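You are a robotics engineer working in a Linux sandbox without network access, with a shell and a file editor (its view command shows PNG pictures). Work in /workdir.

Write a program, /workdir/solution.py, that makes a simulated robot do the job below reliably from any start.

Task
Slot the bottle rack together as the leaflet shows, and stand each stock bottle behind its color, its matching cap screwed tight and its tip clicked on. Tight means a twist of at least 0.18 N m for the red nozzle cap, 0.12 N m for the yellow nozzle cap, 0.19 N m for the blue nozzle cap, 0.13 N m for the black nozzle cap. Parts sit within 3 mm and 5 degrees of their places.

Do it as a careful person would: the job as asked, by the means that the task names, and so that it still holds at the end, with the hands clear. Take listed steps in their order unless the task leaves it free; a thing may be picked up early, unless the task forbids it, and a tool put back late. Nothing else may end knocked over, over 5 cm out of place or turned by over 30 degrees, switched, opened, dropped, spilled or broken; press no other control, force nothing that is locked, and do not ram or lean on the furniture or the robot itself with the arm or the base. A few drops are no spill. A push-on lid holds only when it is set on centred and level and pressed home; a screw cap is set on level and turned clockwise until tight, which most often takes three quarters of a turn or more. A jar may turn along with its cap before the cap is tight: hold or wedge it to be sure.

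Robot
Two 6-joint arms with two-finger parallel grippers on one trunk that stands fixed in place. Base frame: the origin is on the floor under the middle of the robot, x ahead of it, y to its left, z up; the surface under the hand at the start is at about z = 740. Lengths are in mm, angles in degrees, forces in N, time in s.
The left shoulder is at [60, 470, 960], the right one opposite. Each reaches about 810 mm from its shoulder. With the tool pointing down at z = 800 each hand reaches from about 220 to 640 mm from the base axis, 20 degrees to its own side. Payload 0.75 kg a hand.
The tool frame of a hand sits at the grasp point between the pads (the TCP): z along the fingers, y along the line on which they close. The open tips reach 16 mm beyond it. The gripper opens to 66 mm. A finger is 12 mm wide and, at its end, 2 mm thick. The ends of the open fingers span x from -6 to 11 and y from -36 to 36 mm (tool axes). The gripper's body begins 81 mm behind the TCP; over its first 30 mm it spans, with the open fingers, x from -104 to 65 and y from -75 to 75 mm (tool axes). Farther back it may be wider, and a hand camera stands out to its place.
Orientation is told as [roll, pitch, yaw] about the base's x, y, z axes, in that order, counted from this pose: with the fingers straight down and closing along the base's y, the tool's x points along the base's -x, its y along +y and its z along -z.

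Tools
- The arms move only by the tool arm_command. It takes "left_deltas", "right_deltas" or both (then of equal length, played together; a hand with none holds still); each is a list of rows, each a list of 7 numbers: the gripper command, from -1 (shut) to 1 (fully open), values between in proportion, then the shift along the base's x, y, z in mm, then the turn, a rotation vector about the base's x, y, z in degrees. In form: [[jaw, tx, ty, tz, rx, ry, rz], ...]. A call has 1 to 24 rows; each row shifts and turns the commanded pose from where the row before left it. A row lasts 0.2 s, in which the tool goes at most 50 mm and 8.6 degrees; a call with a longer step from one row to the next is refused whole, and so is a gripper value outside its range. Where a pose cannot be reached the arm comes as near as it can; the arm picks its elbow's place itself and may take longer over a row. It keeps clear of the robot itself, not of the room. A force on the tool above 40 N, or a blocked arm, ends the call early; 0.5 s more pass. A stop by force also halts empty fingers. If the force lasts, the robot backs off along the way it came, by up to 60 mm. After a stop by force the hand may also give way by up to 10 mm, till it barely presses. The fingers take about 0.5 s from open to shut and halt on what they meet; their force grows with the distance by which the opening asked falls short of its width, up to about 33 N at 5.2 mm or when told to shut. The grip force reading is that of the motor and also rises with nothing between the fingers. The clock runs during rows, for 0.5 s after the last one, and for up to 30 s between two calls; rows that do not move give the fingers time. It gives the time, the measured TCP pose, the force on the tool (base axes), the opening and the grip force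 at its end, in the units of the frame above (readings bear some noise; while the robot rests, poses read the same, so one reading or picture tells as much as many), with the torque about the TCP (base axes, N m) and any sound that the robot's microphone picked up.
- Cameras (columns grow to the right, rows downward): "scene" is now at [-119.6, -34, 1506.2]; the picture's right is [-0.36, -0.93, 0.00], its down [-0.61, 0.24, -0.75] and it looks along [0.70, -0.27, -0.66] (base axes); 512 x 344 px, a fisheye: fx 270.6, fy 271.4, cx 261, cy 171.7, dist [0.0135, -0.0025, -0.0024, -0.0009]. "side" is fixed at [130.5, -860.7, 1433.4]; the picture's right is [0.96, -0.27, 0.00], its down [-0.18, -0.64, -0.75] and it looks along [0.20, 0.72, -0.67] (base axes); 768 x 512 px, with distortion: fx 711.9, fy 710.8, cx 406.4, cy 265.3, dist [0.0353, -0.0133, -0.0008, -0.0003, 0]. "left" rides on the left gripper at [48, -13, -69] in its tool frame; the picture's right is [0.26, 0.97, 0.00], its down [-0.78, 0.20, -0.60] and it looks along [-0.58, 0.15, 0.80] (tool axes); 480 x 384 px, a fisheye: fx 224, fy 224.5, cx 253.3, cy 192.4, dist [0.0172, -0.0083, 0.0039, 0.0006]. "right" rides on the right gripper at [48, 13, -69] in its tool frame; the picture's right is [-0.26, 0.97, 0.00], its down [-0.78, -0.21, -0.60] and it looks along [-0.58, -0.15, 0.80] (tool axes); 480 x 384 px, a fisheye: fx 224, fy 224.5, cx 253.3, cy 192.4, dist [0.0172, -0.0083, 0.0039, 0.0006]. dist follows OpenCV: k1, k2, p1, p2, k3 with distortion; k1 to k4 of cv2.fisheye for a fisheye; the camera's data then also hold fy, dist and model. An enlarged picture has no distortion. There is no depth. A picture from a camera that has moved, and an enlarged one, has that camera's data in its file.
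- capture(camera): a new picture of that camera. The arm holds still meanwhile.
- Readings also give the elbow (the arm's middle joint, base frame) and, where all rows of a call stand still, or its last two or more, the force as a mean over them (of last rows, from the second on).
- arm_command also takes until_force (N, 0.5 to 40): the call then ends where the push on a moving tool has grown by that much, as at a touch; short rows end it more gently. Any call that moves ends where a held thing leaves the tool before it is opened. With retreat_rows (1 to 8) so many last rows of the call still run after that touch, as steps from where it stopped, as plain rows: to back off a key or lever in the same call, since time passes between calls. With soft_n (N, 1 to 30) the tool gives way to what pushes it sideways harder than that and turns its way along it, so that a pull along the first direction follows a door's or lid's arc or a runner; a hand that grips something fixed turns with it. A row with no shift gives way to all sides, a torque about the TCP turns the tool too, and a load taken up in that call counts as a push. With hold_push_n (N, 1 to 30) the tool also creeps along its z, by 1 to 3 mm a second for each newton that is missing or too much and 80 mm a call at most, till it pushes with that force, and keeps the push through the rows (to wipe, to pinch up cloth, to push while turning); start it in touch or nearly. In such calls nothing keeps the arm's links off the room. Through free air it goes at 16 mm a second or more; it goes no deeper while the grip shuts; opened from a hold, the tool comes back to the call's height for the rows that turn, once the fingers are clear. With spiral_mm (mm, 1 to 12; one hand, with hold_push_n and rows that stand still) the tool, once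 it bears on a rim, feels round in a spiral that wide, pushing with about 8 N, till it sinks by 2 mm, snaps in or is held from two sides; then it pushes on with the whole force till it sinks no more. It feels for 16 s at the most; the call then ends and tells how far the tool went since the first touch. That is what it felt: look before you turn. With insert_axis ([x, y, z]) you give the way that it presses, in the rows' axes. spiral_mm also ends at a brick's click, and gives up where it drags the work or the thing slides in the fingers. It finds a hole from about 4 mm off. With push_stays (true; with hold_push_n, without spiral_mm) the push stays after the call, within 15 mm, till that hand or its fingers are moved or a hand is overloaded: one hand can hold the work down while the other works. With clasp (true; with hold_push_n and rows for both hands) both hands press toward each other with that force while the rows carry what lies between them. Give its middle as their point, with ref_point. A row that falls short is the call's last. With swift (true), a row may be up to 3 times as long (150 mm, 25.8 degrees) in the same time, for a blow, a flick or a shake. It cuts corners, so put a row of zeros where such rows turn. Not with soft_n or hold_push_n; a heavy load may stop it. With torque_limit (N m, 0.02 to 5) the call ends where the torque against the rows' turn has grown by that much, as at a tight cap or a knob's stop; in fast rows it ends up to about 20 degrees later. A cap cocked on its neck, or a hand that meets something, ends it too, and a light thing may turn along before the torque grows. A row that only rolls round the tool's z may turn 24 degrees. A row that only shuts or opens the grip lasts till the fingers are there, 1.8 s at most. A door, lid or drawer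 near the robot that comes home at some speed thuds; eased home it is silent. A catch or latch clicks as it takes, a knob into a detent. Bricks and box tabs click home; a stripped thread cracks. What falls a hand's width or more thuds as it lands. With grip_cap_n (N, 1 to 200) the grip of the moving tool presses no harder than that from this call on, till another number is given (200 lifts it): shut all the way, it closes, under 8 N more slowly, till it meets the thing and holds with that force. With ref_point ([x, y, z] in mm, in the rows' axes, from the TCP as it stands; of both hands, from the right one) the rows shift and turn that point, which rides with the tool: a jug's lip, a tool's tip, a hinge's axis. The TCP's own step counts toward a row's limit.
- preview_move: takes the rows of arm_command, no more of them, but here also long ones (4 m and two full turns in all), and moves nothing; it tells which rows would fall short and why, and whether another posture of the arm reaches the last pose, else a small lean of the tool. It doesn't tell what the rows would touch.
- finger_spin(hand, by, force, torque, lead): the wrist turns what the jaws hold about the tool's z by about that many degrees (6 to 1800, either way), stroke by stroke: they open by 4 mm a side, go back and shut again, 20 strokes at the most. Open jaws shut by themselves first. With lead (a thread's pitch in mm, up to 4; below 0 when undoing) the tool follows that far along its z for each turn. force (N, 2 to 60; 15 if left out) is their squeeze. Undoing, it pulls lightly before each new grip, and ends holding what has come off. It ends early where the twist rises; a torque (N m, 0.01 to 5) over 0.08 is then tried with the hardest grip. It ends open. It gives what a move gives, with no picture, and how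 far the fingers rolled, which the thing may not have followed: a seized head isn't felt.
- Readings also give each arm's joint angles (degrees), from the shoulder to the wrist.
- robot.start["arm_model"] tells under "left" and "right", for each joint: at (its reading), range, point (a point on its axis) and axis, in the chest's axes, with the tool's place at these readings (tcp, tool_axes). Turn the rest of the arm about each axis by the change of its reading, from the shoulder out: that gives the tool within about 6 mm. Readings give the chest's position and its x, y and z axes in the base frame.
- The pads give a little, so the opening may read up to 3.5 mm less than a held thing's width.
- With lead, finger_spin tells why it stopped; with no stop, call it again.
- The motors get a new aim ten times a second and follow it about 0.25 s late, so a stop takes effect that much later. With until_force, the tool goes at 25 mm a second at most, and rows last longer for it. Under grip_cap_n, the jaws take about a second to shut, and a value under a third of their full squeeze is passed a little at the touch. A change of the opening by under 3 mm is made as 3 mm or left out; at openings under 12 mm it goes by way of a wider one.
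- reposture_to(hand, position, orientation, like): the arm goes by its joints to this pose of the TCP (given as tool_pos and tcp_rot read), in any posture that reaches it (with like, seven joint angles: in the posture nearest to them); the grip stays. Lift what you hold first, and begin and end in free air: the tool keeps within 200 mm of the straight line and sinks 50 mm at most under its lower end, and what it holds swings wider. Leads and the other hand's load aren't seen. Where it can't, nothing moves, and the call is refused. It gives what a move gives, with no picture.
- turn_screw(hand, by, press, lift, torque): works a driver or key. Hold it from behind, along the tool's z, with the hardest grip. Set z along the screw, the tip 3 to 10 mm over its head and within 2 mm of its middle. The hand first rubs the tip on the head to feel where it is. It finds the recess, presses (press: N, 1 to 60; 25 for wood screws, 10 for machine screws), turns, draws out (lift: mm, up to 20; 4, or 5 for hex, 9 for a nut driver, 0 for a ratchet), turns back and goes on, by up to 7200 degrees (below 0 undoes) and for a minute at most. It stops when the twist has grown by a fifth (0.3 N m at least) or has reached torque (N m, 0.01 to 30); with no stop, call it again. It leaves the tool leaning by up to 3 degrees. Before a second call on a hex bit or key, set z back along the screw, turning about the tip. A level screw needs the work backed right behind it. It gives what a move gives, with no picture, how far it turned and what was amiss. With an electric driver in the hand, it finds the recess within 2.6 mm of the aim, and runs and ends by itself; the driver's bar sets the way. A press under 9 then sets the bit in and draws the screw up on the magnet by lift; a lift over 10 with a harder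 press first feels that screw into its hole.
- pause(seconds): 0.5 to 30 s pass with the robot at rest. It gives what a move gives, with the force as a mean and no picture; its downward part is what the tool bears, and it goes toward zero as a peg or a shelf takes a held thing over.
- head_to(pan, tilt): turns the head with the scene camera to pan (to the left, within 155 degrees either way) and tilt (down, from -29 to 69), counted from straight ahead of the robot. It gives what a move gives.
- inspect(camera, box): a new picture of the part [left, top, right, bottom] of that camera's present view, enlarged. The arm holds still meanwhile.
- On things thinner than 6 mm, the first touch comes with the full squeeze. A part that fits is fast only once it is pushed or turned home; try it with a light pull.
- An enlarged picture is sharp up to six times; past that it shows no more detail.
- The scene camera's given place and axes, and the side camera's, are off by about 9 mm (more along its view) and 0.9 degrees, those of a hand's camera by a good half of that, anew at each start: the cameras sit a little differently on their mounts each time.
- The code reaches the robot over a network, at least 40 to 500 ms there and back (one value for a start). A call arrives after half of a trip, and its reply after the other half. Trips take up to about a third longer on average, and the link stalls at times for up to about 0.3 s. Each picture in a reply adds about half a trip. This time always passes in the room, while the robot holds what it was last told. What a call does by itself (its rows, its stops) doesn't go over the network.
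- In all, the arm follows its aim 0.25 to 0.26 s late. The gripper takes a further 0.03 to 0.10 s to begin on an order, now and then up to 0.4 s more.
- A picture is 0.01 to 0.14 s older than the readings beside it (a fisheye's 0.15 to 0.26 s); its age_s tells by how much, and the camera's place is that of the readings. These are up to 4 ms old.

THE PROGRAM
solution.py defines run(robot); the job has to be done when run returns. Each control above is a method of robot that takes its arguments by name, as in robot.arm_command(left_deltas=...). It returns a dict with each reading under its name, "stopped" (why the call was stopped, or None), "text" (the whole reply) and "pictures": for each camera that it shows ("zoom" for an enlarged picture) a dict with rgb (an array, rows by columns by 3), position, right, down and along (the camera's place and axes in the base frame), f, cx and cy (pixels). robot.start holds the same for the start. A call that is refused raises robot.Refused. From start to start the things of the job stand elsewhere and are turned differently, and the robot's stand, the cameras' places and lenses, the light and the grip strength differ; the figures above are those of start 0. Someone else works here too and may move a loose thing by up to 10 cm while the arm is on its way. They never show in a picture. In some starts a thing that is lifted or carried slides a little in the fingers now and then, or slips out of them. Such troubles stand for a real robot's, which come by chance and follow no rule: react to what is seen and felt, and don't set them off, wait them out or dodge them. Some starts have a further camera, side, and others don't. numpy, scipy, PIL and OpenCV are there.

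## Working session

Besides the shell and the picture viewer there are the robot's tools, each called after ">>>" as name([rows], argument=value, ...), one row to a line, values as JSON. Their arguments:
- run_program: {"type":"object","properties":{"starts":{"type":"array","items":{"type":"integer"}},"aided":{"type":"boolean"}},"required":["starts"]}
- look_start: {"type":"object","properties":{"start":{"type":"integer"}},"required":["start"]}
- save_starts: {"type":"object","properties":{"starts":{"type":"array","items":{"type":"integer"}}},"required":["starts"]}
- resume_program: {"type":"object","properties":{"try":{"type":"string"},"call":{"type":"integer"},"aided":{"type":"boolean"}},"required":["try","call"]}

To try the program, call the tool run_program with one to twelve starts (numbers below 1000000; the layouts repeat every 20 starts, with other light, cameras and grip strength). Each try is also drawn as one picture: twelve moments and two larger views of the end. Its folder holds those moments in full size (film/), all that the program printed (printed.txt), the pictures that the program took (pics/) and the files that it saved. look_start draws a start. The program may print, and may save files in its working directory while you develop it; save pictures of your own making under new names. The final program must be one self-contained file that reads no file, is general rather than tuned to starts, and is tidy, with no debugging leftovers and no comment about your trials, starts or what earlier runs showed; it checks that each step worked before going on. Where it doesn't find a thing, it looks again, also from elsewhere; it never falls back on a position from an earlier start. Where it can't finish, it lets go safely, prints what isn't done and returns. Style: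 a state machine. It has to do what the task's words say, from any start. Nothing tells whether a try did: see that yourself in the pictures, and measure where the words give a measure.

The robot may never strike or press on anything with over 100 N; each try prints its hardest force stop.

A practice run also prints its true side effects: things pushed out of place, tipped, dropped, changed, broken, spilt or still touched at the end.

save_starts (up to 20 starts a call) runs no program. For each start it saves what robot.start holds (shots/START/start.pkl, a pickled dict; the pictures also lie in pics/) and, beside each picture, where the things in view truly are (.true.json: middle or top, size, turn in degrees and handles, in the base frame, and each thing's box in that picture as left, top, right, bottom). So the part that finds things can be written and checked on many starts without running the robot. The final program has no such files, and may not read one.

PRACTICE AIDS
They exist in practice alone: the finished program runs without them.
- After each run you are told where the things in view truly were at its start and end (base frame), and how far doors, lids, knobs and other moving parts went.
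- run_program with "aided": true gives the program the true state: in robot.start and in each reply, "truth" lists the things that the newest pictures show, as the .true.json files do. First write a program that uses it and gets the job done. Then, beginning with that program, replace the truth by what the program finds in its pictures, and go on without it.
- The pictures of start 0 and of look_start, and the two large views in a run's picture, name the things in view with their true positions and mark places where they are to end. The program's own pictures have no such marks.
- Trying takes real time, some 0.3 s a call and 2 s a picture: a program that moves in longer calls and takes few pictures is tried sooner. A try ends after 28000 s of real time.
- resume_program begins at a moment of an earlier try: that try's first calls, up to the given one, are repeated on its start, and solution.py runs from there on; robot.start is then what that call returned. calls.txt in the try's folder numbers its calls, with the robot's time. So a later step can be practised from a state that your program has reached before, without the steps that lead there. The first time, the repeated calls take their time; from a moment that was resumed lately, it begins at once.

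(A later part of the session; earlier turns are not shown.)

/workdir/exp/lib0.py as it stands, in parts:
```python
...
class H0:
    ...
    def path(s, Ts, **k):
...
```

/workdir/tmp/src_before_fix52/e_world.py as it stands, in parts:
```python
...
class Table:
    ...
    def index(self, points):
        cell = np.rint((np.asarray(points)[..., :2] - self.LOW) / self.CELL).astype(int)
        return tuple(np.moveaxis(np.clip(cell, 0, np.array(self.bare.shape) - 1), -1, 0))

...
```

>>> run_program(starts=[345,346,347,348,349,350,351,352,353,354,363,364])

```text
start 345: the program ran to its end; ended at 1900 s after 1089 calls; force stops 0; side effects: none; picture: runs/053_start345/film.png
truly, at the start (base frame, mm): bottle rack base middle [472.0, 173.0, 771.0], turned 50.0 degrees; labeled front rail middle [487.0, 568.0, 773.0], turned 2.0 degrees; slotted divider middle [414.0, 496.0, 774.0], turned -88.0 degrees; slotted divider middle [416.0, 441.0, 774.0], turned -88.0 degrees; slotted divider middle [418.0, 386.0, 774.0], turned -88.0 degrees; slotted divider middle [565.0, 476.0, 774.0], turned -88.0 degrees; slotted divider middle [567.0, 421.0, 774.0], turned -88.0 degrees; red stock bottle middle [619.0, -123.0, 801.0], turned -11.0 degrees; yellow stock bottle middle [520.0, -108.0, 801.0], turned -92.0 degrees; blue stock bottle middle [602.0, -211.0, 801.0], turned -92.0 degrees; black stock bottle middle [517.0, -208.0, 801.0], turned -92.0 degrees; red nozzle cap middle [425.0, -125.0, 765.0], turned -92.0 degrees; red nozzle tip middle [341.0, -242.0, 757.0], turned -92.0 degrees; yellow nozzle cap middle [421.0, -245.0, 765.0], turned -92.0 degrees; yellow nozzle tip middle [323.0, -193.0, 754.0], turned 80.0 degrees; blue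 nozzle cap middle [427.0, -65.0, 765.0], turned -92.0 degrees
truly, at the end (base frame, mm): bottle rack base middle [406.0, 141.0, 771.0], turned 150.0 degrees; labeled front rail middle [421.0, 166.0, 777.0], turned 150.0 degrees; slotted divider middle [357.0, 170.0, 775.0], turned 150.0 degrees; slotted divider middle [455.0, 113.0, 775.0], turned 150.0 degrees; slotted divider middle [504.0, 83.0, 775.0], turned 149.0 degrees; slotted divider middle [308.0, 199.0, 775.0], turned 149.0 degrees; slotted divider middle [406.0, 141.0, 775.0], turned 149.0 degrees; red stock bottle middle [480.0, 98.0, 805.0], turned -156.0 degrees; yellow stock bottle middle [432.0, 126.0, 805.0], turned 137.0 degrees; blue stock bottle middle [380.0, 155.0, 805.0], turned 132.0 degrees; black stock bottle middle [333.0, 184.0, 805.0], turned -103.0 degrees; red nozzle cap middle [480.0, 98.0, 864.0], turned -42.0 degrees; red nozzle tip middle [480.0, 98.0, 875.0], turned 89.0 degrees; yellow nozzle cap middle [432.0, 126.0, 864.0], turned -124.0 degrees; yellow nozzle tip middle [432.0, 126.0, 875.0], turned -163.0 degrees; blue nozzle cap middle [380.0, 155.0, 864.0], turned 88.0 degrees
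The rack is together and filled.

start 346: the program ran to its end; ended at 1597 s after 1010 calls; force stops 0; side effects: none; picture: runs/053_start346/film.png
truly, at the start (base frame, mm): bottle rack base middle [372.0, 121.0, 771.0], turned 81.0 degrees; labeled front rail middle [450.0, 528.0, 773.0], turned -1.0 degrees; slotted divider middle [374.0, 460.0, 774.0], turned -91.0 degrees; slotted divider middle [373.0, 405.0, 774.0], turned -91.0 degrees; slotted divider middle [372.0, 350.0, 774.0], turned -91.0 degrees; slotted divider middle [524.0, 432.0, 774.0], turned -91.0 degrees; slotted divider middle [522.0, 377.0, 774.0], turned -91.0 degrees; red stock bottle middle [574.0, -116.0, 801.0], turned -90.0 degrees; yellow stock bottle middle [472.0, -115.0, 801.0], turned -120.0 degrees; blue stock bottle middle [574.0, -216.0, 801.0], turned -90.0 degrees; black stock bottle middle [478.0, -196.0, 801.0], turned 8.0 degrees; red nozzle cap middle [394.0, -135.0, 765.0], turned -90.0 degrees; red nozzle tip middle [314.0, -254.0, 757.0], turned -90.0 degrees; yellow nozzle cap middle [394.0, -255.0, 765.0], turned -90.0 degrees; yellow nozzle tip middle [314.0, -194.0, 757.0], turned -90.0 degrees; blue nozzle cap middle [395.0, -75.0, 765.0], turned -90.0 degrees
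truly, at the end (base frame, mm): bottle rack base middle [370.0, 122.0, 771.0], turned 174.0 degrees; labeled front rail middle [373.0, 151.0, 777.0], turned 174.0 degrees; slotted divider middle [313.0, 128.0, 775.0], turned 174.0 degrees; slotted divider middle [370.0, 122.0, 775.0], turned 174.0 degrees; slotted divider middle [484.0, 110.0, 775.0], turned 174.0 degrees; slotted divider middle [257.0, 134.0, 775.0], turned 174.0 degrees; slotted divider middle [427.0, 116.0, 775.0], turned 174.0 degrees; red stock bottle middle [454.0, 114.0, 805.0], turned -168.0 degrees; yellow stock bottle middle [399.0, 117.0, 805.0], turned -159.0 degrees; blue stock bottle middle [341.0, 126.0, 805.0], turned 120.0 degrees; black stock bottle middle [285.0, 131.0, 805.0], turned -73.0 degrees; red nozzle cap middle [454.0, 114.0, 864.0], turned 177.0 degrees; red nozzle tip middle [454.0, 114.0, 875.0], turned 125.0 degrees; yellow nozzle cap middle [399.0, 117.0, 864.0], turned -70.0 degrees; yellow nozzle tip middle [399.0, 117.0, 875.0], turned 127.0 degrees; blue nozzle cap middle [341.0, 126.0, 864.0], turned 29.0 degrees
The rack is together and filled.

start 347: the program ran to its end; ended at 1609 s after 1006 calls; force stops 0; side effects: none; picture: runs/053_start347/film.png
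truly, at the start (base frame, mm): bottle rack base middle [393.0, 174.0, 771.0], turned 62.0 degrees; labeled front rail middle [443.0, 595.0, 773.0], turned 0.0 degrees; slotted divider middle [368.0, 524.0, 774.0], turned -90.0 degrees; slotted divider middle [368.0, 469.0, 774.0], turned -90.0 degrees; slotted divider middle [368.0, 414.0, 774.0], turned -90.0 degrees; slotted divider middle [518.0, 500.0, 774.0], turned -90.0 degrees; slotted divider middle [518.0, 445.0, 774.0], turned -90.0 degrees; red stock bottle middle [551.0, -151.0, 801.0], turned -90.0 degrees; yellow stock bottle middle [466.0, -150.0, 801.0], turned -90.0 degrees; blue stock bottle middle [557.0, -237.0, 801.0], turned 46.0 degrees; black stock bottle middle [466.0, -250.0, 801.0], turned -90.0 degrees; red nozzle cap middle [356.0, -157.0, 765.0], turned 89.0 degrees; red nozzle tip middle [290.0, -289.0, 757.0], turned -90.0 degrees; yellow nozzle cap middle [370.0, -290.0, 765.0], turned -90.0 degrees; yellow nozzle tip middle [291.0, -229.0, 757.0], turned -90.0 degrees; blue nozzle cap middle [372.0, -110.0, 765.0], turned -90.0 degrees
truly, at the end (base frame, mm): bottle rack base middle [369.0, 118.0, 771.0], turned 172.0 degrees; labeled front rail middle [373.0, 147.0, 777.0], turned 172.0 degrees; slotted divider middle [313.0, 127.0, 775.0], turned 172.0 degrees; slotted divider middle [370.0, 119.0, 775.0], turned 172.0 degrees; slotted divider middle [482.0, 103.0, 775.0], turned 172.0 degrees; slotted divider middle [256.0, 135.0, 775.0], turned 172.0 degrees; slotted divider middle [426.0, 111.0, 775.0], turned 172.0 degrees; red stock bottle middle [455.0, 107.0, 805.0], turned 75.0 degrees; yellow stock bottle middle [397.0, 113.0, 805.0], turned -42.0 degrees;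 blue stock bottle middle [340.0, 124.0, 805.0], turned -117.0 degrees; black stock bottle middle [285.0, 129.0, 805.0], turned -30.0 degrees; red nozzle cap middle [455.0, 107.0, 864.0], turned 0.0 degrees; red nozzle tip middle [455.0, 107.0, 875.0], turned 126.0 degrees; yellow nozzle cap middle [397.0, 113.0, 864.0], turned 22.0 degrees; yellow nozzle tip middle [397.0, 113.0, 875.0], turned 142.0 degrees; blue nozzle cap middle [340.0, 124.0, 864.0], turned -61.0 degrees
The rack is together and filled.

start 348: the program ran to its end; ended at 1614 s after 1042 calls; force stops 0; side effects: none; picture: runs/053_start348/film.png
truly, at the start (base frame, mm): bottle rack base middle [518.0, 30.0, 771.0], turned -115.0 degrees; labeled front rail middle [468.0, 425.0, 773.0], turned 5.0 degrees; slotted divider middle [400.0, 348.0, 774.0], turned -85.0 degrees; slotted divider middle [405.0, 294.0, 774.0], turned -85.0 degrees; slotted divider middle [410.0, 239.0, 774.0], turned -85.0 degrees; slotted divider middle [551.0, 338.0, 774.0], turned -85.0 degrees; slotted divider middle [556.0, 283.0, 774.0], turned -85.0 degrees; red stock bottle middle [609.0, -252.0, 801.0], turned -84.0 degrees; yellow stock bottle middle [525.0, -260.0, 801.0], turned -84.0 degrees; blue stock bottle middle [619.0, -351.0, 801.0], turned -84.0 degrees; black stock bottle middle [524.0, -341.0, 801.0], turned -160.0 degrees; red nozzle cap middle [432.0, -289.0, 765.0], turned -84.0 degrees; red nozzle tip middle [364.0, -416.0, 757.0], turned -84.0 degrees; yellow nozzle cap middle [444.0, -408.0, 765.0], turned -84.0 degrees; yellow nozzle tip middle [358.0, -357.0, 757.0], turned -84.0 degrees; blue nozzle cap middle [440.0, -211.0, 765.0], turned 101.0 degrees
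truly, at the end (base frame, mm): bottle rack base middle [398.0, 51.0, 771.0], turned -141.0 degrees; labeled front rail middle [381.0, 74.0, 777.0], turned -141.0 degrees; slotted divider middle [354.0, 16.0, 775.0], turned -141.0 degrees; slotted divider middle [443.0, 87.0, 775.0], turned -141.0 degrees; slotted divider middle [487.0, 123.0, 775.0], turned -141.0 degrees; slotted divider middle [309.0, -20.0, 775.0], turned -142.0 degrees; slotted divider middle [398.0, 51.0, 775.0], turned -141.0 degrees; red stock bottle middle [467.0, 104.0, 805.0], turned 99.0 degrees; yellow stock bottle middle [421.0, 70.0, 805.0], turned 89.0 degrees; blue stock bottle middle [377.0, 32.0, 805.0], turned -160.0 degrees; black stock bottle middle [332.0, -3.0, 805.0], turned 120.0 degrees; red nozzle cap middle [467.0, 104.0, 864.0], turned 115.0 degrees; red nozzle tip middle [467.0, 104.0, 875.0], turned 104.0 degrees; yellow nozzle cap middle [421.0, 70.0, 864.0], turned 115.0 degrees; yellow nozzle tip middle [421.0, 70.0, 875.0], turned 109.0 degrees; blue nozzle cap middle [377.0, 32.0, 864.0], turned -46.0 degrees
The rack is together and filled.

start 349: the program ran to its end; ended at 1729 s after 1069 calls; force stops 0; side effects: none; picture: runs/053_start349/film.png
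truly, at the start (base frame, mm): bottle rack base middle [381.0, 169.0, 771.0], turned 145.0 degrees; labeled front rail middle [388.0, 586.0, 773.0], turned 6.0 degrees; slotted divider middle [321.0, 508.0, 774.0], turned -84.0 degrees; slotted divider middle [326.0, 453.0, 774.0], turned -84.0 degrees; slotted divider middle [332.0, 399.0, 774.0], turned -84.0 degrees; slotted divider middle [472.0, 499.0, 774.0], turned -84.0 degrees; slotted divider middle [478.0, 444.0, 774.0], turned -84.0 degrees; red stock bottle middle [508.0, -93.0, 801.0], turned -93.0 degrees; yellow stock bottle middle [423.0, -89.0, 801.0], turned -93.0 degrees; blue stock bottle middle [488.0, -205.0, 801.0], turned -57.0 degrees; black stock bottle middle [418.0, -189.0, 801.0], turned -93.0 degrees; red nozzle cap middle [327.0, -104.0, 765.0], turned -93.0 degrees; red nozzle tip middle [242.0, -220.0, 757.0], turned -93.0 degrees; yellow nozzle cap middle [322.0, -224.0, 765.0], turned -93.0 degrees; yellow nozzle tip middle [244.0, -160.0, 757.0], turned -93.0 degrees; blue nozzle cap middle [330.0, -44.0, 765.0], turned -93.0 degrees
truly, at the end (base frame, mm): bottle rack base middle [375.0, 125.0, 771.0], turned 173.0 degrees; labeled front rail middle [379.0, 154.0, 777.0], turned 173.0 degrees; slotted divider middle [318.0, 132.0, 775.0], turned 173.0 degrees; slotted divider middle [375.0, 125.0, 775.0], turned 173.0 degrees; slotted divider middle [488.0, 110.0, 775.0], turned 173.0 degrees; slotted divider middle [262.0, 140.0, 775.0], turned 173.0 degrees; slotted divider middle [432.0, 118.0, 775.0], turned 173.0 degrees; red stock bottle middle [461.0, 115.0, 805.0], turned 88.0 degrees; yellow stock bottle middle [403.0, 121.0, 805.0], turned -120.0 degrees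; blue stock bottle middle [347.0, 129.0, 805.0], turned 73.0 degrees; black stock bottle middle [290.0, 135.0, 805.0], turned -19.0 degrees; red nozzle cap middle [461.0, 115.0, 864.0], turned 74.0 degrees; red nozzle tip middle [461.0, 115.0, 875.0], turned 126.0 degrees; yellow nozzle cap middle [403.0, 121.0, 864.0], turned -127.0 degrees; yellow nozzle tip middle [403.0, 121.0, 875.0], turned 124.0 degrees; blue nozzle cap middle [347.0, 129.0, 864.0], turned 52.0 degrees
The rack is together and filled.

start 350: the program ran to its end; ended at 1838 s after 1250 calls; force stops 0; side effects: none; picture: runs/053_start350/film.png
truly, at the start (base frame, mm): bottle rack base middle [439.0, 71.0, 771.0], turned 65.0 degrees; labeled front rail middle [431.0, 537.0, 773.0], turned 4.0 degrees; slotted divider middle [360.0, 462.0, 774.0], turned -86.0 degrees; slotted divider middle [364.0, 407.0, 774.0], turned -86.0 degrees; slotted divider middle [368.0, 352.0, 774.0], turned -86.0 degrees; slotted divider middle [512.0, 447.0, 774.0], turned -86.0 degrees; slotted divider middle [515.0, 392.0, 774.0], turned -86.0 degrees; red stock bottle middle [562.0, -184.0, 801.0], turned -84.0 degrees; yellow stock bottle middle [461.0, -202.0, 801.0], turned -58.0 degrees; blue stock bottle middle [571.0, -284.0, 801.0], turned -84.0 degrees; black stock bottle middle [487.0, -292.0, 801.0], turned -84.0 degrees; red nozzle cap middle [385.0, -222.0, 765.0], turned -84.0 degrees; red nozzle tip middle [317.0, -366.0, 754.0], turned -93.0 degrees; yellow nozzle cap middle [396.0, -341.0, 765.0], turned -84.0 degrees; yellow nozzle tip middle [318.0, -272.0, 754.0], turned 119.0 degrees; blue nozzle cap middle [362.0, -154.0, 765.0], turned -28.0 degrees
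truly, at the end (base frame, mm): bottle rack base middle [374.0, 117.0, 771.0], turned 173.0 degrees; labeled front rail middle [377.0, 145.0, 777.0], turned 173.0 degrees; slotted divider middle [317.0, 124.0, 775.0], turned 173.0 degrees; slotted divider middle [374.0, 117.0, 775.0], turned 173.0 degrees; slotted divider middle [487.0, 102.0, 775.0], turned 172.0 degrees; slotted divider middle [260.0, 132.0, 775.0], turned 173.0 degrees; slotted divider middle [430.0, 110.0, 775.0], turned 172.0 degrees; red stock bottle middle [457.0, 107.0, 805.0], turned -143.0 degrees; yellow stock bottle middle [401.0, 113.0, 805.0], turned -67.0 degrees; blue stock bottle middle [345.0, 119.0, 805.0], turned -112.0 degrees; black stock bottle middle [289.0, 128.0, 805.0], turned -11.0 degrees; red nozzle cap middle [457.0, 107.0, 864.0], turned -78.0 degrees; red nozzle tip middle [457.0, 107.0, 875.0], turned -89.0 degrees; yellow nozzle cap middle [401.0, 113.0, 864.0], turned -52.0 degrees; yellow nozzle tip middle [401.0, 113.0, 875.0], turned -93.0 degrees; blue nozzle cap middle [345.0, 119.0, 864.0], turned -80.0 degrees
Trouble: the divider's notch does not catch the wall
Trouble: the divider's notch does not catch the wall
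The rack is together and filled.

start 351: the program ran to its end; ended at 1433 s after 1003 calls; force stops 0; side effects: none; picture: runs/053_start351/film.png
truly, at the start (base frame, mm): bottle rack base middle [434.0, 42.0, 771.0], turned 132.0 degrees; labeled front rail middle [361.0, 495.0, 773.0], turned 5.0 degrees; slotted divider middle [292.0, 419.0, 774.0], turned -85.0 degrees; slotted divider middle [296.0, 364.0, 774.0], turned -85.0 degrees; slotted divider middle [301.0, 309.0, 774.0], turned -85.0 degrees; slotted divider middle [443.0, 406.0, 774.0], turned -85.0 degrees; slotted divider middle [448.0, 351.0, 774.0], turned -85.0 degrees; red stock bottle middle [509.0, -197.0, 801.0], turned -84.0 degrees; yellow stock bottle middle [424.0, -206.0, 801.0], turned -84.0 degrees; blue stock bottle middle [520.0, -296.0, 801.0], turned -84.0 degrees; black stock bottle middle [435.0, -306.0, 801.0], turned -84.0 degrees; red nozzle cap middle [323.0, -245.0, 765.0], turned -140.0 degrees; red nozzle tip middle [266.0, -365.0, 757.0], turned -84.0 degrees; yellow nozzle cap middle [345.0, -356.0, 765.0], turned -84.0 degrees; yellow nozzle tip middle [259.0, -305.0, 757.0], turned -84.0 degrees; blue nozzle cap middle [325.0, -177.0, 765.0], turned -84.0 degrees
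truly, at the end (base frame, mm): bottle rack base middle [360.0, 89.0, 771.0], turned -180.0 degrees; labeled front rail middle [360.0, 118.0, 777.0], turned -180.0 degrees; slotted divider middle [303.0, 89.0, 775.0], turned -180.0 degrees; slotted divider middle [360.0, 89.0, 775.0], turned -180.0 degrees; slotted divider middle [418.0, 90.0, 775.0], turned -180.0 degrees; slotted divider middle [246.0, 89.0, 775.0], turned -180.0 degrees; slotted divider middle [474.0, 90.0, 775.0], turned -180.0 degrees; red stock bottle middle [446.0, 88.0, 805.0], turned 80.0 degrees; yellow stock bottle middle [388.0, 90.0, 805.0], turned -18.0 degrees; blue stock bottle middle [332.0, 88.0, 805.0], turned 166.0 degrees; black stock bottle middle [274.0, 90.0, 805.0], turned 166.0 degrees; red nozzle cap middle [446.0, 88.0, 864.0], turned 163.0 degrees; red nozzle tip middle [446.0, 88.0, 875.0], turned 79.0 degrees; yellow nozzle cap middle [388.0, 90.0, 864.0], turned -41.0 degrees; yellow nozzle tip middle [388.0, 90.0, 875.0], turned 160.0 degrees; blue nozzle cap middle [332.0, 88.0, 864.0], turned -83.0 degrees
The rack is together and filled.

start 352: the program ran to its end; ended at 2100 s after 1132 calls; force stops 0; side effects: none; picture: runs/053_start352/film.png
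truly, at the start (base frame, mm): bottle rack base middle [456.0, 68.0, 771.0], turned -118.0 degrees; labeled front rail middle [437.0, 495.0, 773.0], turned 0.0 degrees; slotted divider middle [362.0, 425.0, 774.0], turned -90.0 degrees; slotted divider middle [362.0, 370.0, 774.0], turned -90.0 degrees; slotted divider middle [362.0, 315.0, 774.0], turned -90.0 degrees; slotted divider middle [512.0, 401.0, 774.0], turned -90.0 degrees; slotted divider middle [512.0, 346.0, 774.0], turned -90.0 degrees; red stock bottle middle [546.0, -178.0, 801.0], turned -90.0 degrees; yellow stock bottle middle [461.0, -178.0, 801.0], turned -90.0 degrees; blue stock bottle middle [547.0, -278.0, 801.0], turned -90.0 degrees; black stock bottle middle [443.0, -282.0, 801.0], turned 95.0 degrees; red nozzle cap middle [366.0, -198.0, 765.0], turned -90.0 degrees; red nozzle tip middle [287.0, -319.0, 757.0], turned -90.0 degrees; yellow nozzle cap middle [367.0, -318.0, 765.0], turned -90.0 degrees; yellow nozzle tip middle [286.0, -259.0, 757.0], turned -90.0 degrees; blue nozzle cap middle [375.0, -125.0, 765.0], turned -121.0 degrees
truly, at the end (base frame, mm): bottle rack base middle [366.0, 122.0, 771.0], turned 172.0 degrees; labeled front rail middle [370.0, 150.0, 777.0], turned 172.0 degrees; slotted divider middle [309.0, 130.0, 775.0], turned 172.0 degrees; slotted divider middle [366.0, 122.0, 775.0], turned 172.0 degrees; slotted divider middle [479.0, 105.0, 775.0], turned 172.0 degrees; slotted divider middle [253.0, 139.0, 775.0], turned 172.0 degrees; slotted divider middle [422.0, 114.0, 775.0], turned 172.0 degrees; red stock bottle middle [451.0, 109.0, 805.0], turned 96.0 degrees; yellow stock bottle middle [393.0, 117.0, 805.0], turned 40.0 degrees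; blue stock bottle middle [337.0, 127.0, 805.0], turned -107.0 degrees; black stock bottle middle [280.0, 133.0, 805.0], turned 165.0 degrees; red nozzle cap middle [451.0, 109.0, 864.0], turned -79.0 degrees; red nozzle tip middle [451.0, 109.0, 875.0], turned -84.0 degrees; yellow nozzle cap middle [393.0, 117.0, 864.0], turned -39.0 degrees; yellow nozzle tip middle [393.0, 117.0, 875.0], turned 82.0 degrees; blue nozzle cap middle [337.0, 127.0, 864.0], turned -175.0 degrees
Trouble: the base is not where it was
Trouble: the base is not where it was
Trouble: the base is not where it was
The rack is together and filled.

start 353: the program ran to its end; ended at 1776 s after 1057 calls; force stops 0; side effects: none; picture: runs/053_start353/film.png
truly, at the start (base frame, mm): bottle rack base middle [344.0, -10.0, 771.0], turned 37.0 degrees; labeled front rail middle [375.0, 412.0, 773.0], turned -2.0 degrees; slotted divider middle [298.0, 344.0, 774.0], turned -92.0 degrees; slotted divider middle [296.0, 289.0, 774.0], turned -92.0 degrees; slotted divider middle [294.0, 234.0, 774.0], turned -92.0 degrees; slotted divider middle [447.0, 314.0, 774.0], turned -92.0 degrees; slotted divider middle [445.0, 259.0, 774.0], turned -92.0 degrees; red stock bottle middle [510.0, -235.0, 801.0], turned -88.0 degrees; yellow stock bottle middle [425.0, -238.0, 801.0], turned -88.0 degrees; blue stock bottle middle [514.0, -335.0, 801.0], turned -88.0 degrees; black stock bottle middle [429.0, -338.0, 801.0], turned -88.0 degrees; red nozzle cap middle [331.0, -262.0, 765.0], turned -88.0 degrees; red nozzle tip middle [256.0, -385.0, 757.0], turned -88.0 degrees; yellow nozzle cap middle [336.0, -382.0, 765.0], turned -88.0 degrees; yellow nozzle tip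 middle [253.0, -325.0, 757.0], turned -88.0 degrees; blue nozzle cap middle [329.0, -202.0, 765.0], turned -88.0 degrees
truly, at the end (base frame, mm): bottle rack base middle [377.0, 111.0, 771.0], turned 172.0 degrees; labeled front rail middle [381.0, 140.0, 777.0], turned 172.0 degrees; slotted divider middle [320.0, 119.0, 775.0], turned 172.0 degrees; slotted divider middle [377.0, 111.0, 775.0], turned 172.0 degrees; slotted divider middle [434.0, 104.0, 775.0], turned 172.0 degrees; slotted divider middle [264.0, 127.0, 775.0], turned 172.0 degrees; slotted divider middle [490.0, 96.0, 775.0], turned 172.0 degrees; red stock bottle middle [461.0, 101.0, 805.0], turned 65.0 degrees; yellow stock bottle middle [407.0, 107.0, 805.0], turned -26.0 degrees; blue stock bottle middle [350.0, 116.0, 805.0], turned 27.0 degrees; black stock bottle middle [292.0, 123.0, 805.0], turned -7.0 degrees; red nozzle cap middle [461.0, 101.0, 864.0], turned -78.0 degrees; red nozzle tip middle [461.0, 101.0, 875.0], turned 144.0 degrees; yellow nozzle cap middle [407.0, 107.0, 864.0], turned -30.0 degrees; yellow nozzle tip middle [407.0, 107.0, 875.0], turned 174.0 degrees; blue nozzle cap middle [350.0, 116.0, 864.0], turned -72.0 degrees
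The rack is together and filled.

start 354: the program ran to its end; ended at 1477 s after 1043 calls; force stops 0; side effects: none; picture: runs/053_start354/film.png
truly, at the start (base frame, mm): bottle rack base middle [371.0, 277.0, 771.0], turned 3.0 degrees; labeled front rail middle [412.0, 617.0, 773.0], turned -7.0 degrees; slotted divider middle [329.0, 557.0, 774.0], turned -97.0 degrees; slotted divider middle [322.0, 503.0, 774.0], turned -97.0 degrees; slotted divider middle [315.0, 448.0, 774.0], turned -97.0 degrees; slotted divider middle [474.0, 513.0, 774.0], turned -97.0 degrees; slotted divider middle [467.0, 459.0, 774.0], turned -97.0 degrees; red stock bottle middle [507.0, -96.0, 801.0], turned -85.0 degrees; yellow stock bottle middle [422.0, -103.0, 801.0], turned -85.0 degrees; blue stock bottle middle [508.0, -190.0, 801.0], turned 143.0 degrees; black stock bottle middle [431.0, -203.0, 801.0], turned -85.0 degrees; red nozzle cap middle [329.0, -132.0, 765.0], turned -85.0 degrees; red nozzle tip middle [260.0, -258.0, 757.0], turned -85.0 degrees; yellow nozzle cap middle [340.0, -251.0, 765.0], turned -85.0 degrees; yellow nozzle tip middle [255.0, -198.0, 757.0], turned -85.0 degrees; blue nozzle cap middle [324.0, -72.0, 765.0], turned -85.0 degrees
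truly, at the end (base frame, mm): bottle rack base middle [369.0, 119.0, 771.0], turned 172.0 degrees; labeled front rail middle [373.0, 148.0, 777.0], turned 172.0 degrees; slotted divider middle [256.0, 135.0, 775.0], turned 172.0 degrees; slotted divider middle [369.0, 119.0, 775.0], turned 172.0 degrees; slotted divider middle [425.0, 111.0, 775.0], turned 172.0 degrees; slotted divider middle [312.0, 127.0, 775.0], turned 172.0 degrees; slotted divider middle [481.0, 103.0, 775.0], turned 172.0 degrees; red stock bottle middle [453.0, 108.0, 805.0], turned 104.0 degrees; yellow stock bottle middle [397.0, 116.0, 805.0], turned -117.0 degrees; blue stock bottle middle [339.0, 123.0, 805.0], turned -81.0 degrees; black stock bottle middle [283.0, 131.0, 805.0], turned -31.0 degrees; red nozzle cap middle [453.0, 108.0, 864.0], turned 86.0 degrees; red nozzle tip middle [453.0, 108.0, 875.0], turned 117.0 degrees; yellow nozzle cap middle [397.0, 116.0, 864.0], turned -47.0 degrees; yellow nozzle tip middle [397.0, 116.0, 875.0], turned 147.0 degrees; blue nozzle cap middle [339.0, 123.0, 864.0], turned 61.0 degrees
The rack is together and filled.

start 363: the program ran to its end; ended at 1701 s after 1097 calls; force stops 0; side effects: none; picture: runs/053_start363/film.png
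truly, at the start (base frame, mm): bottle rack base middle [333.0, 15.0, 771.0], turned -142.0 degrees; labeled front rail middle [381.0, 473.0, 773.0], turned -5.0 degrees; slotted divider middle [300.0, 410.0, 774.0], turned -95.0 degrees; slotted divider middle [295.0, 355.0, 774.0], turned -95.0 degrees; slotted divider middle [290.0, 300.0, 774.0], turned -95.0 degrees; slotted divider middle [447.0, 371.0, 774.0], turned -95.0 degrees; slotted divider middle [442.0, 316.0, 774.0], turned -95.0 degrees; red stock bottle middle [515.0, -280.0, 801.0], turned -95.0 degrees; yellow stock bottle middle [431.0, -272.0, 801.0], turned -95.0 degrees; blue stock bottle middle [506.0, -380.0, 801.0], turned -95.0 degrees; black stock bottle middle [421.0, -372.0, 801.0], turned -95.0 degrees; red nozzle cap middle [334.0, -283.0, 765.0], turned -95.0 degrees; red nozzle tip middle [242.0, -408.0, 754.0], turned -166.0 degrees; yellow nozzle cap middle [323.0, -403.0, 765.0], turned -95.0 degrees; yellow nozzle tip middle [249.0, -335.0, 757.0], turned -95.0 degrees; blue nozzle cap middle [340.0, -223.0, 765.0], turned -95.0 degrees
truly, at the end (base frame, mm): bottle rack base middle [344.0, 4.0, 771.0], turned -153.0 degrees; labeled front rail middle [331.0, 30.0, 777.0], turned -153.0 degrees; slotted divider middle [242.0, -47.0, 775.0], turned -153.0 degrees; slotted divider middle [344.0, 4.0, 775.0], turned -153.0 degrees; slotted divider middle [395.0, 30.0, 775.0], turned -153.0 degrees; slotted divider middle [293.0, -21.0, 775.0], turned -153.0 degrees; slotted divider middle [446.0, 56.0, 775.0], turned -153.0 degrees; red stock bottle middle [419.0, 43.0, 805.0], turned 42.0 degrees; yellow stock bottle middle [369.0, 18.0, 805.0], turned 168.0 degrees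; blue stock bottle middle [317.0, -9.0, 805.0], turned 176.0 degrees; black stock bottle middle [269.0, -35.0, 805.0], turned -175.0 degrees; red nozzle cap middle [419.0, 43.0, 864.0], turned -139.0 degrees; red nozzle tip middle [419.0, 43.0, 875.0], turned -169.0 degrees; yellow nozzle cap middle [369.0, 18.0, 864.0], turned -66.0 degrees; yellow nozzle tip middle [369.0, 18.0, 875.0], turned 141.0 degrees; blue nozzle cap middle [317.0, -9.0, 864.0], turned 64.0 degrees
Trouble: the yellow cap is not where it was
The rack is together and filled.

start 364: the program ran to its end; ended at 2007 s after 1369 calls; force stops 0; side effects: none; picture: runs/053_start364/film.png
truly, at the start (base frame, mm): bottle rack base middle [518.0, 90.0, 771.0], turned 152.0 degrees; labeled front rail middle [578.0, 542.0, 773.0], turned 4.0 degrees; slotted divider middle [507.0, 467.0, 774.0], turned -86.0 degrees; slotted divider middle [510.0, 412.0, 774.0], turned -86.0 degrees; slotted divider middle [514.0, 357.0, 774.0], turned -86.0 degrees; slotted divider middle [658.0, 452.0, 774.0], turned -86.0 degrees; slotted divider middle [662.0, 397.0, 774.0], turned -86.0 degrees; red stock bottle middle [668.0, -185.0, 801.0], turned -90.0 degrees; yellow stock bottle middle [583.0, -185.0, 801.0], turned -90.0 degrees; blue stock bottle middle [668.0, -285.0, 801.0], turned -90.0 degrees; black stock bottle middle [584.0, -269.0, 801.0], turned -130.0 degrees; red nozzle cap middle [488.0, -205.0, 765.0], turned -90.0 degrees; red nozzle tip middle [408.0, -325.0, 757.0], turned -90.0 degrees; yellow nozzle cap middle [495.0, -313.0, 765.0], turned 100.0 degrees; yellow nozzle tip middle [408.0, -265.0, 757.0], turned -90.0 degrees; blue nozzle cap middle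 [488.0, -145.0, 765.0], turned -90.0 degrees
truly, at the end (base frame, mm): bottle rack base middle [451.0, 97.0, 771.0], turned -133.0 degrees; labeled front rail middle [430.0, 117.0, 777.0], turned -133.0 degrees; slotted divider middle [412.0, 56.0, 775.0], turned -133.0 degrees; slotted divider middle [490.0, 140.0, 775.0], turned -133.0 degrees; slotted divider middle [528.0, 181.0, 775.0], turned -133.0 degrees; slotted divider middle [373.0, 14.0, 775.0], turned -133.0 degrees; slotted divider middle [451.0, 98.0, 775.0], turned -133.0 degrees; red stock bottle middle [510.0, 161.0, 805.0], turned 62.0 degrees; yellow stock bottle middle [472.0, 120.0, 805.0], turned 120.0 degrees; blue stock bottle middle [433.0, 77.0, 805.0], turned 77.0 degrees; black stock bottle middle [392.0, 36.0, 805.0], turned -140.0 degrees; red nozzle cap middle [510.0, 161.0, 864.0], turned -131.0 degrees; red nozzle tip middle [510.0, 161.0, 875.0], turned -33.0 degrees; yellow nozzle cap middle [472.0, 120.0, 864.0], turned 38.0 degrees; yellow nozzle tip middle [472.0, 120.0, 875.0], turned 152.0 degrees; blue nozzle cap middle [433.0, 77.0, 864.0], turned -139.0 degrees
Trouble: the divider's notch does not catch the wall
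Trouble: the right arm can't get to [438.  88. 928.]
The rack is together and filled.
```

```bash
cd /workdir; cmp solution.py tmp/final_v2.py && echo same; cat > tmp/v1.py <<'E'
import numpy as np
R={345:((406,141,150),(421,166),[(357,170),(455,113),(504,83),(308,199),(406,141)],[(480,98),(432,126),(380,155),(333,184)]),
346:((370,122,174),(373,151),[(313,128),(370,122),(484,110),(257,134),(427,116)],[(454,114),(399,117),(341,126),(285,131)]),
347:((369,118,172),(373,147),[(313,127),(370,119),(482,103),(256,135),(426,111)],[(455,107),(397,113),(340,124),(285,129)]),
348:((398,51,-141),(381,74),[(354,16),(443,87),(487,123),(309,-20),(398,51)],[(467,104),(421,70),(377,32),(332,-3)]),
349:((375,125,173),(379,154),[(318,132),(375,125),(488,110),(262,140),(432,118)],[(461,115),(403,121),(347,129),(290,135)]),
350:((374,117,173),(377,145),[(317,124),(374,117),(487,102),(260,132),(430,110)],[(457,107),(401,113),(345,119),(289,128)]),
351:((360,89,-180),(360,118),[(303,89),(360,89),(418,90),(246,89),(474,90)],[(446,88),(388,90),(332,88),(274,90)]),
352:((366,122,172),(370,150),[(309,130),(366,122),(479,105),(253,139),(422,114)],[(451,109),(393,117),(337,127),(280,133)]),
353:((377,111,172),(381,140),[(320,119),(377,111),(434,104),(264,127),(490,96)],[(461,101),(407,107),(350,116),(292,123)]),
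354:((369,119,172),(373,148),[(256,135),(369,119),(425,111),(312,127),(481,103)],[(453,108),(397,116),(339,123),(283,131)]),
363:((344,4,-153),(331,30),[(242,-47),(344,4),(395,30),(293,-21),(446,56)],[(419,43),(369,18),(317,-9),(269,-35)]),
364:((451,97,-133),(430,117),[(412,56),(490,140),(528,181),(373,14),(451,98)],[(510,161),(472,120),(433,77),(392,36)])}
for k,(b,r,D,B) in R.items():
    D=np.array(D)@[1,1j]; e=np.exp(1j*np.radians(b[2])); o=np.argsort(((D-D.mean())/e).real); D=D[o]
    e=(D*np.arange(-2,3)).sum(); e/=abs(e); c=(D.sum()+complex(*b[:2]))/6
    loc=lambda p:(complex(*p)-c)/e
    print(k,'rail %.1f'%abs(loc(r)+28.5j),'div %.1f'%np.abs((D-c)/e-57*np.arange(-2,3)).max(),'bottles',[round(abs(loc(p)-x),1) for p,x in zip(B,(-85.5,-28.5,28.5,85.5))])
E
python tmp/v1.py | sed 's/np.float64//g'; ls runs/053_start345 runs/053_start345/film; python - <<'E'
import cv2
im=cv2.imread('/workdir/runs/053_start345/film.png'); print(im.shape)
E
```

```text
same
345 rail 0.6 div 0.8 bottles [(0.4), (1.6), (1.6), (0.9)]
346 rail 0.7 div 0.5 bottles [(1.5), (2.1), (1.3), (0.1)]
347 rail 0.3 div 0.7 bottles [(1.0), (1.9), (1.6), (1.8)]
348 rail 0.8 div 0.4 bottles [(2.3), (1.0), (1.8), (1.0)]
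349 rail 0.8 div 0.6 bottles [(1.6), (0.4), (0.4), (1.1)]
350 rail 0.4 div 0.7 bottles [(1.8), (1.0), (1.7), (0.1)]
351 rail 0.2 div 0.9 bottles [(1.8), (0.8), (1.2), (1.3)]
352 rail 0.2 div 0.6 bottles [(0.7), (1.3), (1.0), (2.0)]
353 rail 0.5 div 0.6 bottles [(1.4), (1.8), (1.5), (0.3)]
354 rail 0.8 div 0.5 bottles [(1.1), (1.0), (1.5), (1.0)]
363 rail 0.3 div 0.4 bottles [(1.4), (1.0), (1.6), (1.6)]
364 rail 0.1 div 0.7 bottles [(1.2), (2.3), (1.6), (1.2)]
runs/053_start345:
calls.txt
film
film.png
pics
printed.txt
solution.py

runs/053_start345/film:
00_0s.png
01_67s.png
02_126s.png
03_181s.png
04_286s.png
05_443s.png
06_676s.png
07_884s.png
08_1092s.png
09_1277s.png
10_1575s.png
11_1900s.png
(1000, 1280, 3)
```

View /workdir/runs/053_start352/film.png

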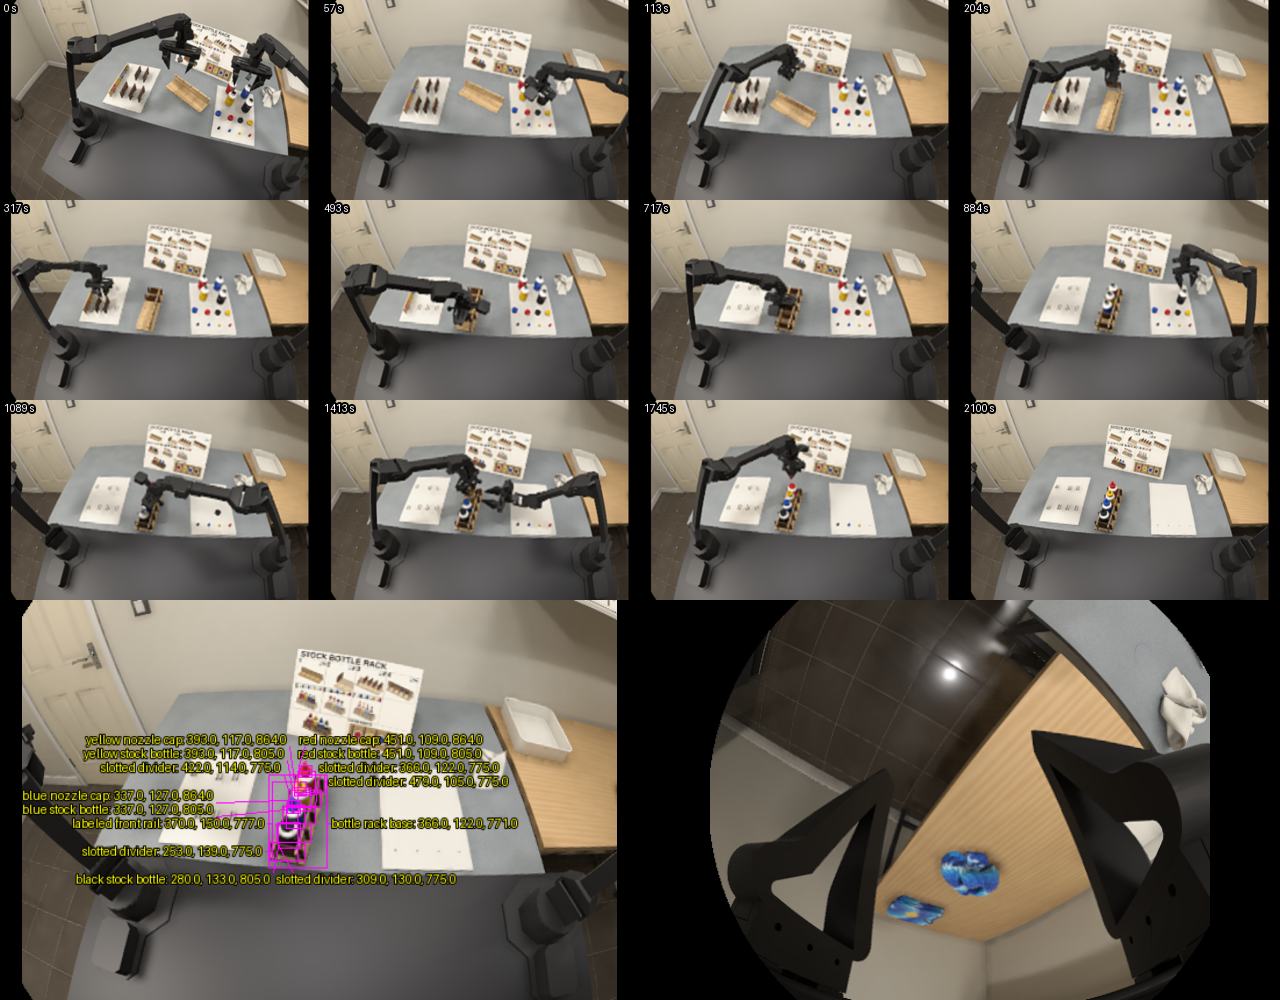

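```bash
cd /workdir; cat > tmp/v2.py <<'E'
import cv2,glob,os,sys,numpy as np
rows=[]
for run in sorted(glob.glob(f'/workdir/runs/{sys.argv[1]}_*')):
    fs=sorted([f for f in glob.glob(run+'/pics/*_left.png')],key=lambda f:int(os.path.basename(f).split('_')[0]))
    im=cv2.imread(fs[-1])[20:340,60:420].copy(); cv2.putText(im,run[-3:],(5,20),0,0.7,(0,255,255),2); rows.append(im)
while len(rows)%4: rows.append(0*rows[0])
cv2.imwrite('/workdir/tmp/ends.png',np.vstack([np.hstack(rows[i:i+4]) for i in range(0,len(rows),4)]))
E
python tmp/v2.py 053
```

```text
(no output)
```

View /workdir/tmp/ends.png

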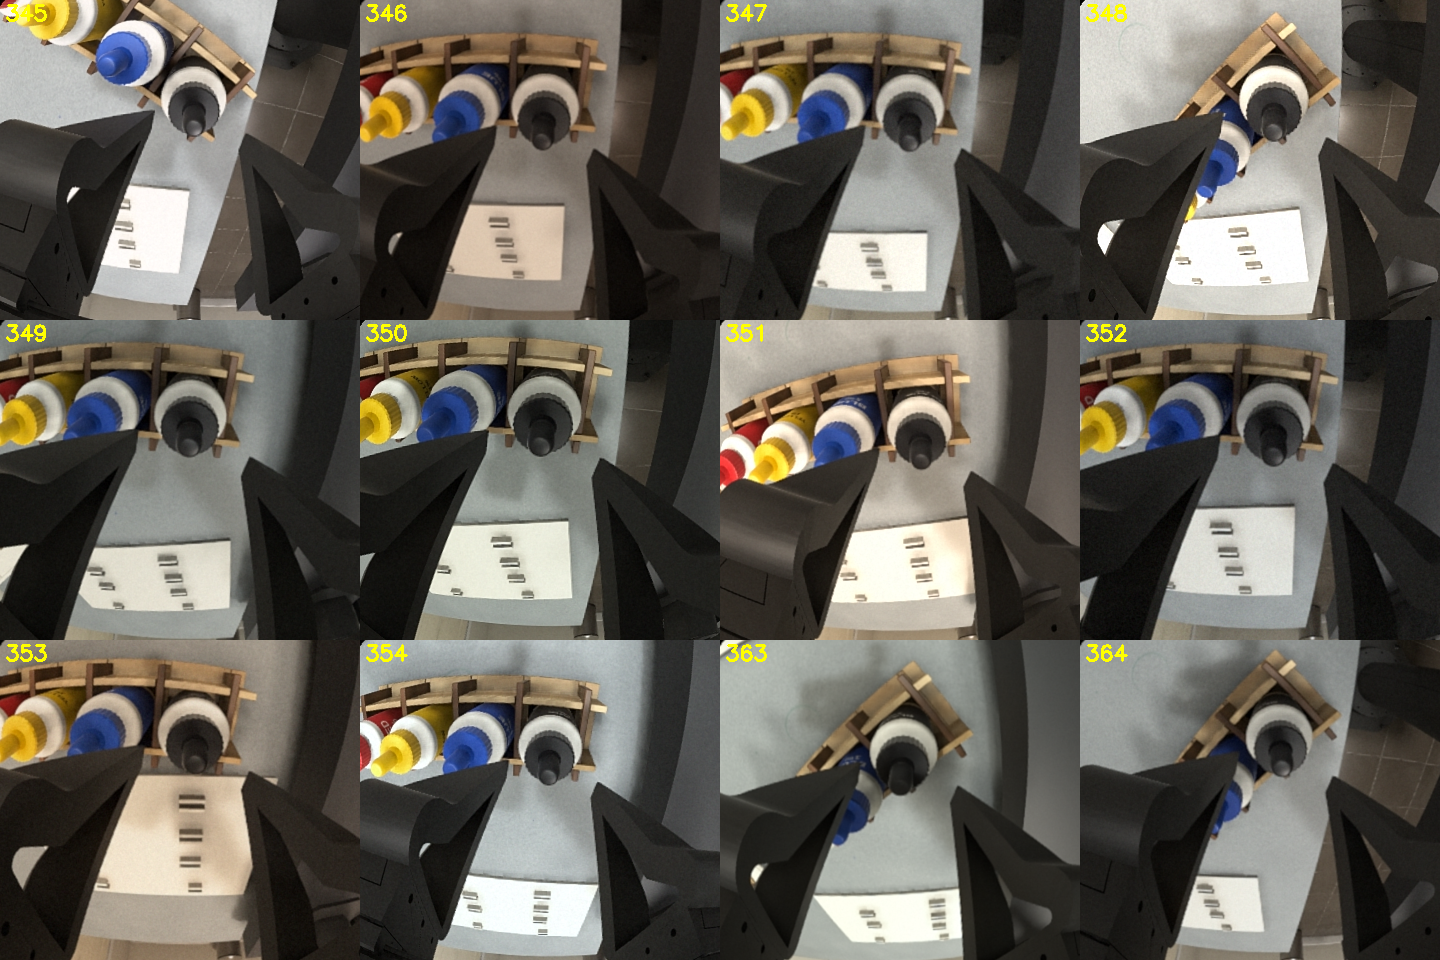

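```bash
cd /workdir; cat > tmp/v3.py <<'E'
import cv2,glob,os,sys,numpy as np
rows=[]
for run in sorted(glob.glob(f'/workdir/runs/{sys.argv[1]}_*')):
    fs=sorted([f for f in glob.glob(run+'/pics/*_left.png')],key=lambda f:int(os.path.basename(f).split('_')[0]))
    for f in fs[::-1]:
        im=cv2.imread(f); c=im[110:165,225:275].astype(int)
        if ((c[...,0]-c[...,2])>50).mean()>0.45: break
    im=cv2.resize(im[60:200,180:320],None,fx=1.6,fy=1.6); cv2.putText(im,run[-3:]+' -%d'%(len(fs)-fs.index(f)),(5,20),0,0.6,(0,255,255),2); rows.append(im)
while len(rows)%6: rows.append(0*rows[0])
cv2.imwrite('/workdir/tmp/ends.png',np.vstack([np.hstack(rows[i:i+6]) for i in range(0,len(rows),6)]))
E
python tmp/v3.py 053; echo "full runs:"; grep -l "together and filled\|Not done" runs/*/printed.txt | wc -l; grep "slipped" runs/*/printed.txt | cut -c6-110; echo; grep "Not done" runs/0[45]*/printed.txt | cut -c6-120; grep -c thud runs/0[3-5]*/log.txt | grep -v ":0"
```

```text
full runs:
132
024_start140/printed.txt:The black tip has slipped from the fingers.
024_start142/printed.txt:The black tip has slipped from the fingers.
025_start173/printed.txt:The divider has slipped from the fingers.
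029_start193/printed.txt:The red tip has slipped from the fingers.

041_start220/printed.txt:Not done: set the red cap on; set the yellow cap on; set the blue cap on; set the black ca
041_start236/printed.txt:Not done: click the black tip on
049_start269/printed.txt:Not done: stand the blue bottle in the rack; stand the black bottle in the rack; set the r
049_start279/printed.txt:Not done: click the black tip on
049_start283/printed.txt:Not done: slot in divider 5; slot in the rail; stand the red bottle in the rack; stand the
050_start316/printed.txt:Not done: click the blue tip on; click the black tip on
051_start324/printed.txt:Not done: slot in divider 1; slot in divider 2; slot in divider 3; slot in divider 4; slot
051_start325/printed.txt:Not done: click the yellow tip on
runs/041_start236/log.txt:4
```

View /workdir/tmp/ends.png

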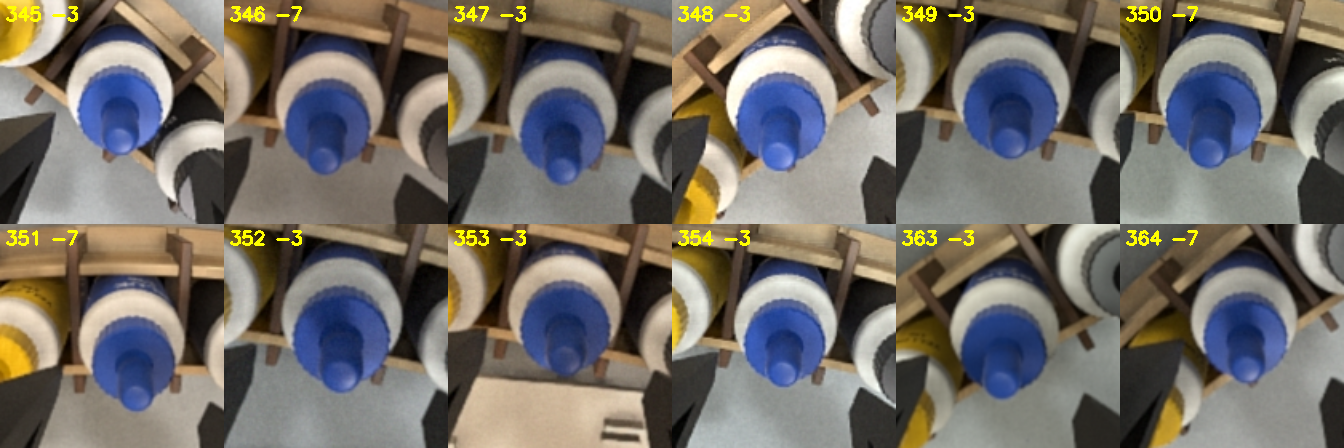

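```bash
cd /workdir; sed -n 30,120p runs/053_start352/calls.txt | cut -c1-60 | awk '{printf "%s:%s:%s ", $1,$2,substr($4,1,7)} END{print ""}'; cat tmp/around.py; python tmp/around.py 053_start352 36 100 0.5
```

```text
30:88.2:capture 31:92.3:arm_com 32:92.8:capture 33:98.0:arm_com 34:98.6:capture 35:103.9:arm_com 36:104.4:capture 37:112.7:arm_com 38:113.2:capture 39:115.5:arm_com 40:117.8:arm_com 41:119.1:repostu 42:122.8:arm_com 43:123.2:capture 44:128.8:arm_com 45:129.2:capture 46:135.2:arm_com 47:135.8:capture 48:137.8:capture 49:143.0:arm_com 50:143.4:capture 51:145.5:arm_com 52:146.0:capture 53:148.1:arm_com 54:149.3:arm_com 55:150.4:arm_com 56:151.8:arm_com 57:153.9:arm_com 58:157.4:arm_com 59:158.7:arm_com 60:160.8:arm_com 61:162.3:arm_com 62:163.8:arm_com 63:165.5:arm_com 64:167.1:arm_com 65:167.6:capture 66:172.7:arm_com 67:176.6:arm_com 68:177.0:capture 69:179.1:arm_com 70:179.6:capture 71:181.7:arm_com 72:182.9:arm_com 73:184.0:arm_com 74:185.4:arm_com 75:187.5:arm_com 76:189.2:arm_com 77:193.6:arm_com 78:198.1:arm_com 79:198.5:capture 80:201.2:arm_com 81:201.6:capture 82:204.2:arm_com 83:205.8:arm_com 84:207.4:arm_com 85:209.0:arm_com 86:210.6:arm_com 87:213.2:arm_com 88:214.6:arm_com 89:216.4:arm_com 90:216.8:capture 91:218.7:arm_com 92:220.5:arm_com 93:226.2:arm_com 94:228.0:arm_com 95:229.4:arm_com 96:229.8:capture 97:231.9:arm_com 98:233.8:arm_com 99:235.4:arm_com 100:236.7:arm_com 101:237.9:arm_com 102:239.7:arm_com 103:241.2:arm_com 104:241.6:capture 105:246.9:arm_com 106:247.4:capture 107:249.5:arm_com 108:250.1:capture 109:252.2:arm_com 110:253.5:arm_com 111:255.7:arm_com 112:257.5:arm_com 113:261.5:arm_com 114:261.9:capture 115:264.3:arm_com 116:264.7:capture 117:266.3:arm_com 118:267.4:arm_com 119:268.5:arm_com 120:270.6:arm_com 
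exec(open('/workdir/tmp/st.py').read())
run,lo,hi=sys.argv[1],int(sys.argv[2]),int(sys.argv[3])
P=run_pictures(run); ks=[k for k in P if lo<=k<=hi and 'zoom' not in P[k]]
sheet([P[k][:-4]+'png' for k in ks],'/workdir/tmp/o.png',4,float(sys.argv[4]) if len(sys.argv)>4 else 0.7,ks); print(ks)
[36, 38, 43, 45, 47, 48, 50, 52, 65, 68, 70, 79, 81, 90, 96]
```

```bash
cd /workdir; for r in 352 350 364; do echo $r $(grep reposture runs/053_start$r/calls.txt | awk '{printf "%s:%s ", $1,$2}'); done
```

```text
352 1:3.4 2:6.8 41:119.1 316:620.0 912:1696.9
350 1:3.2 2:6.1 175:294.3 215:359.1
364 1:3.0 2:5.9 261:412.1 477:725.0
```

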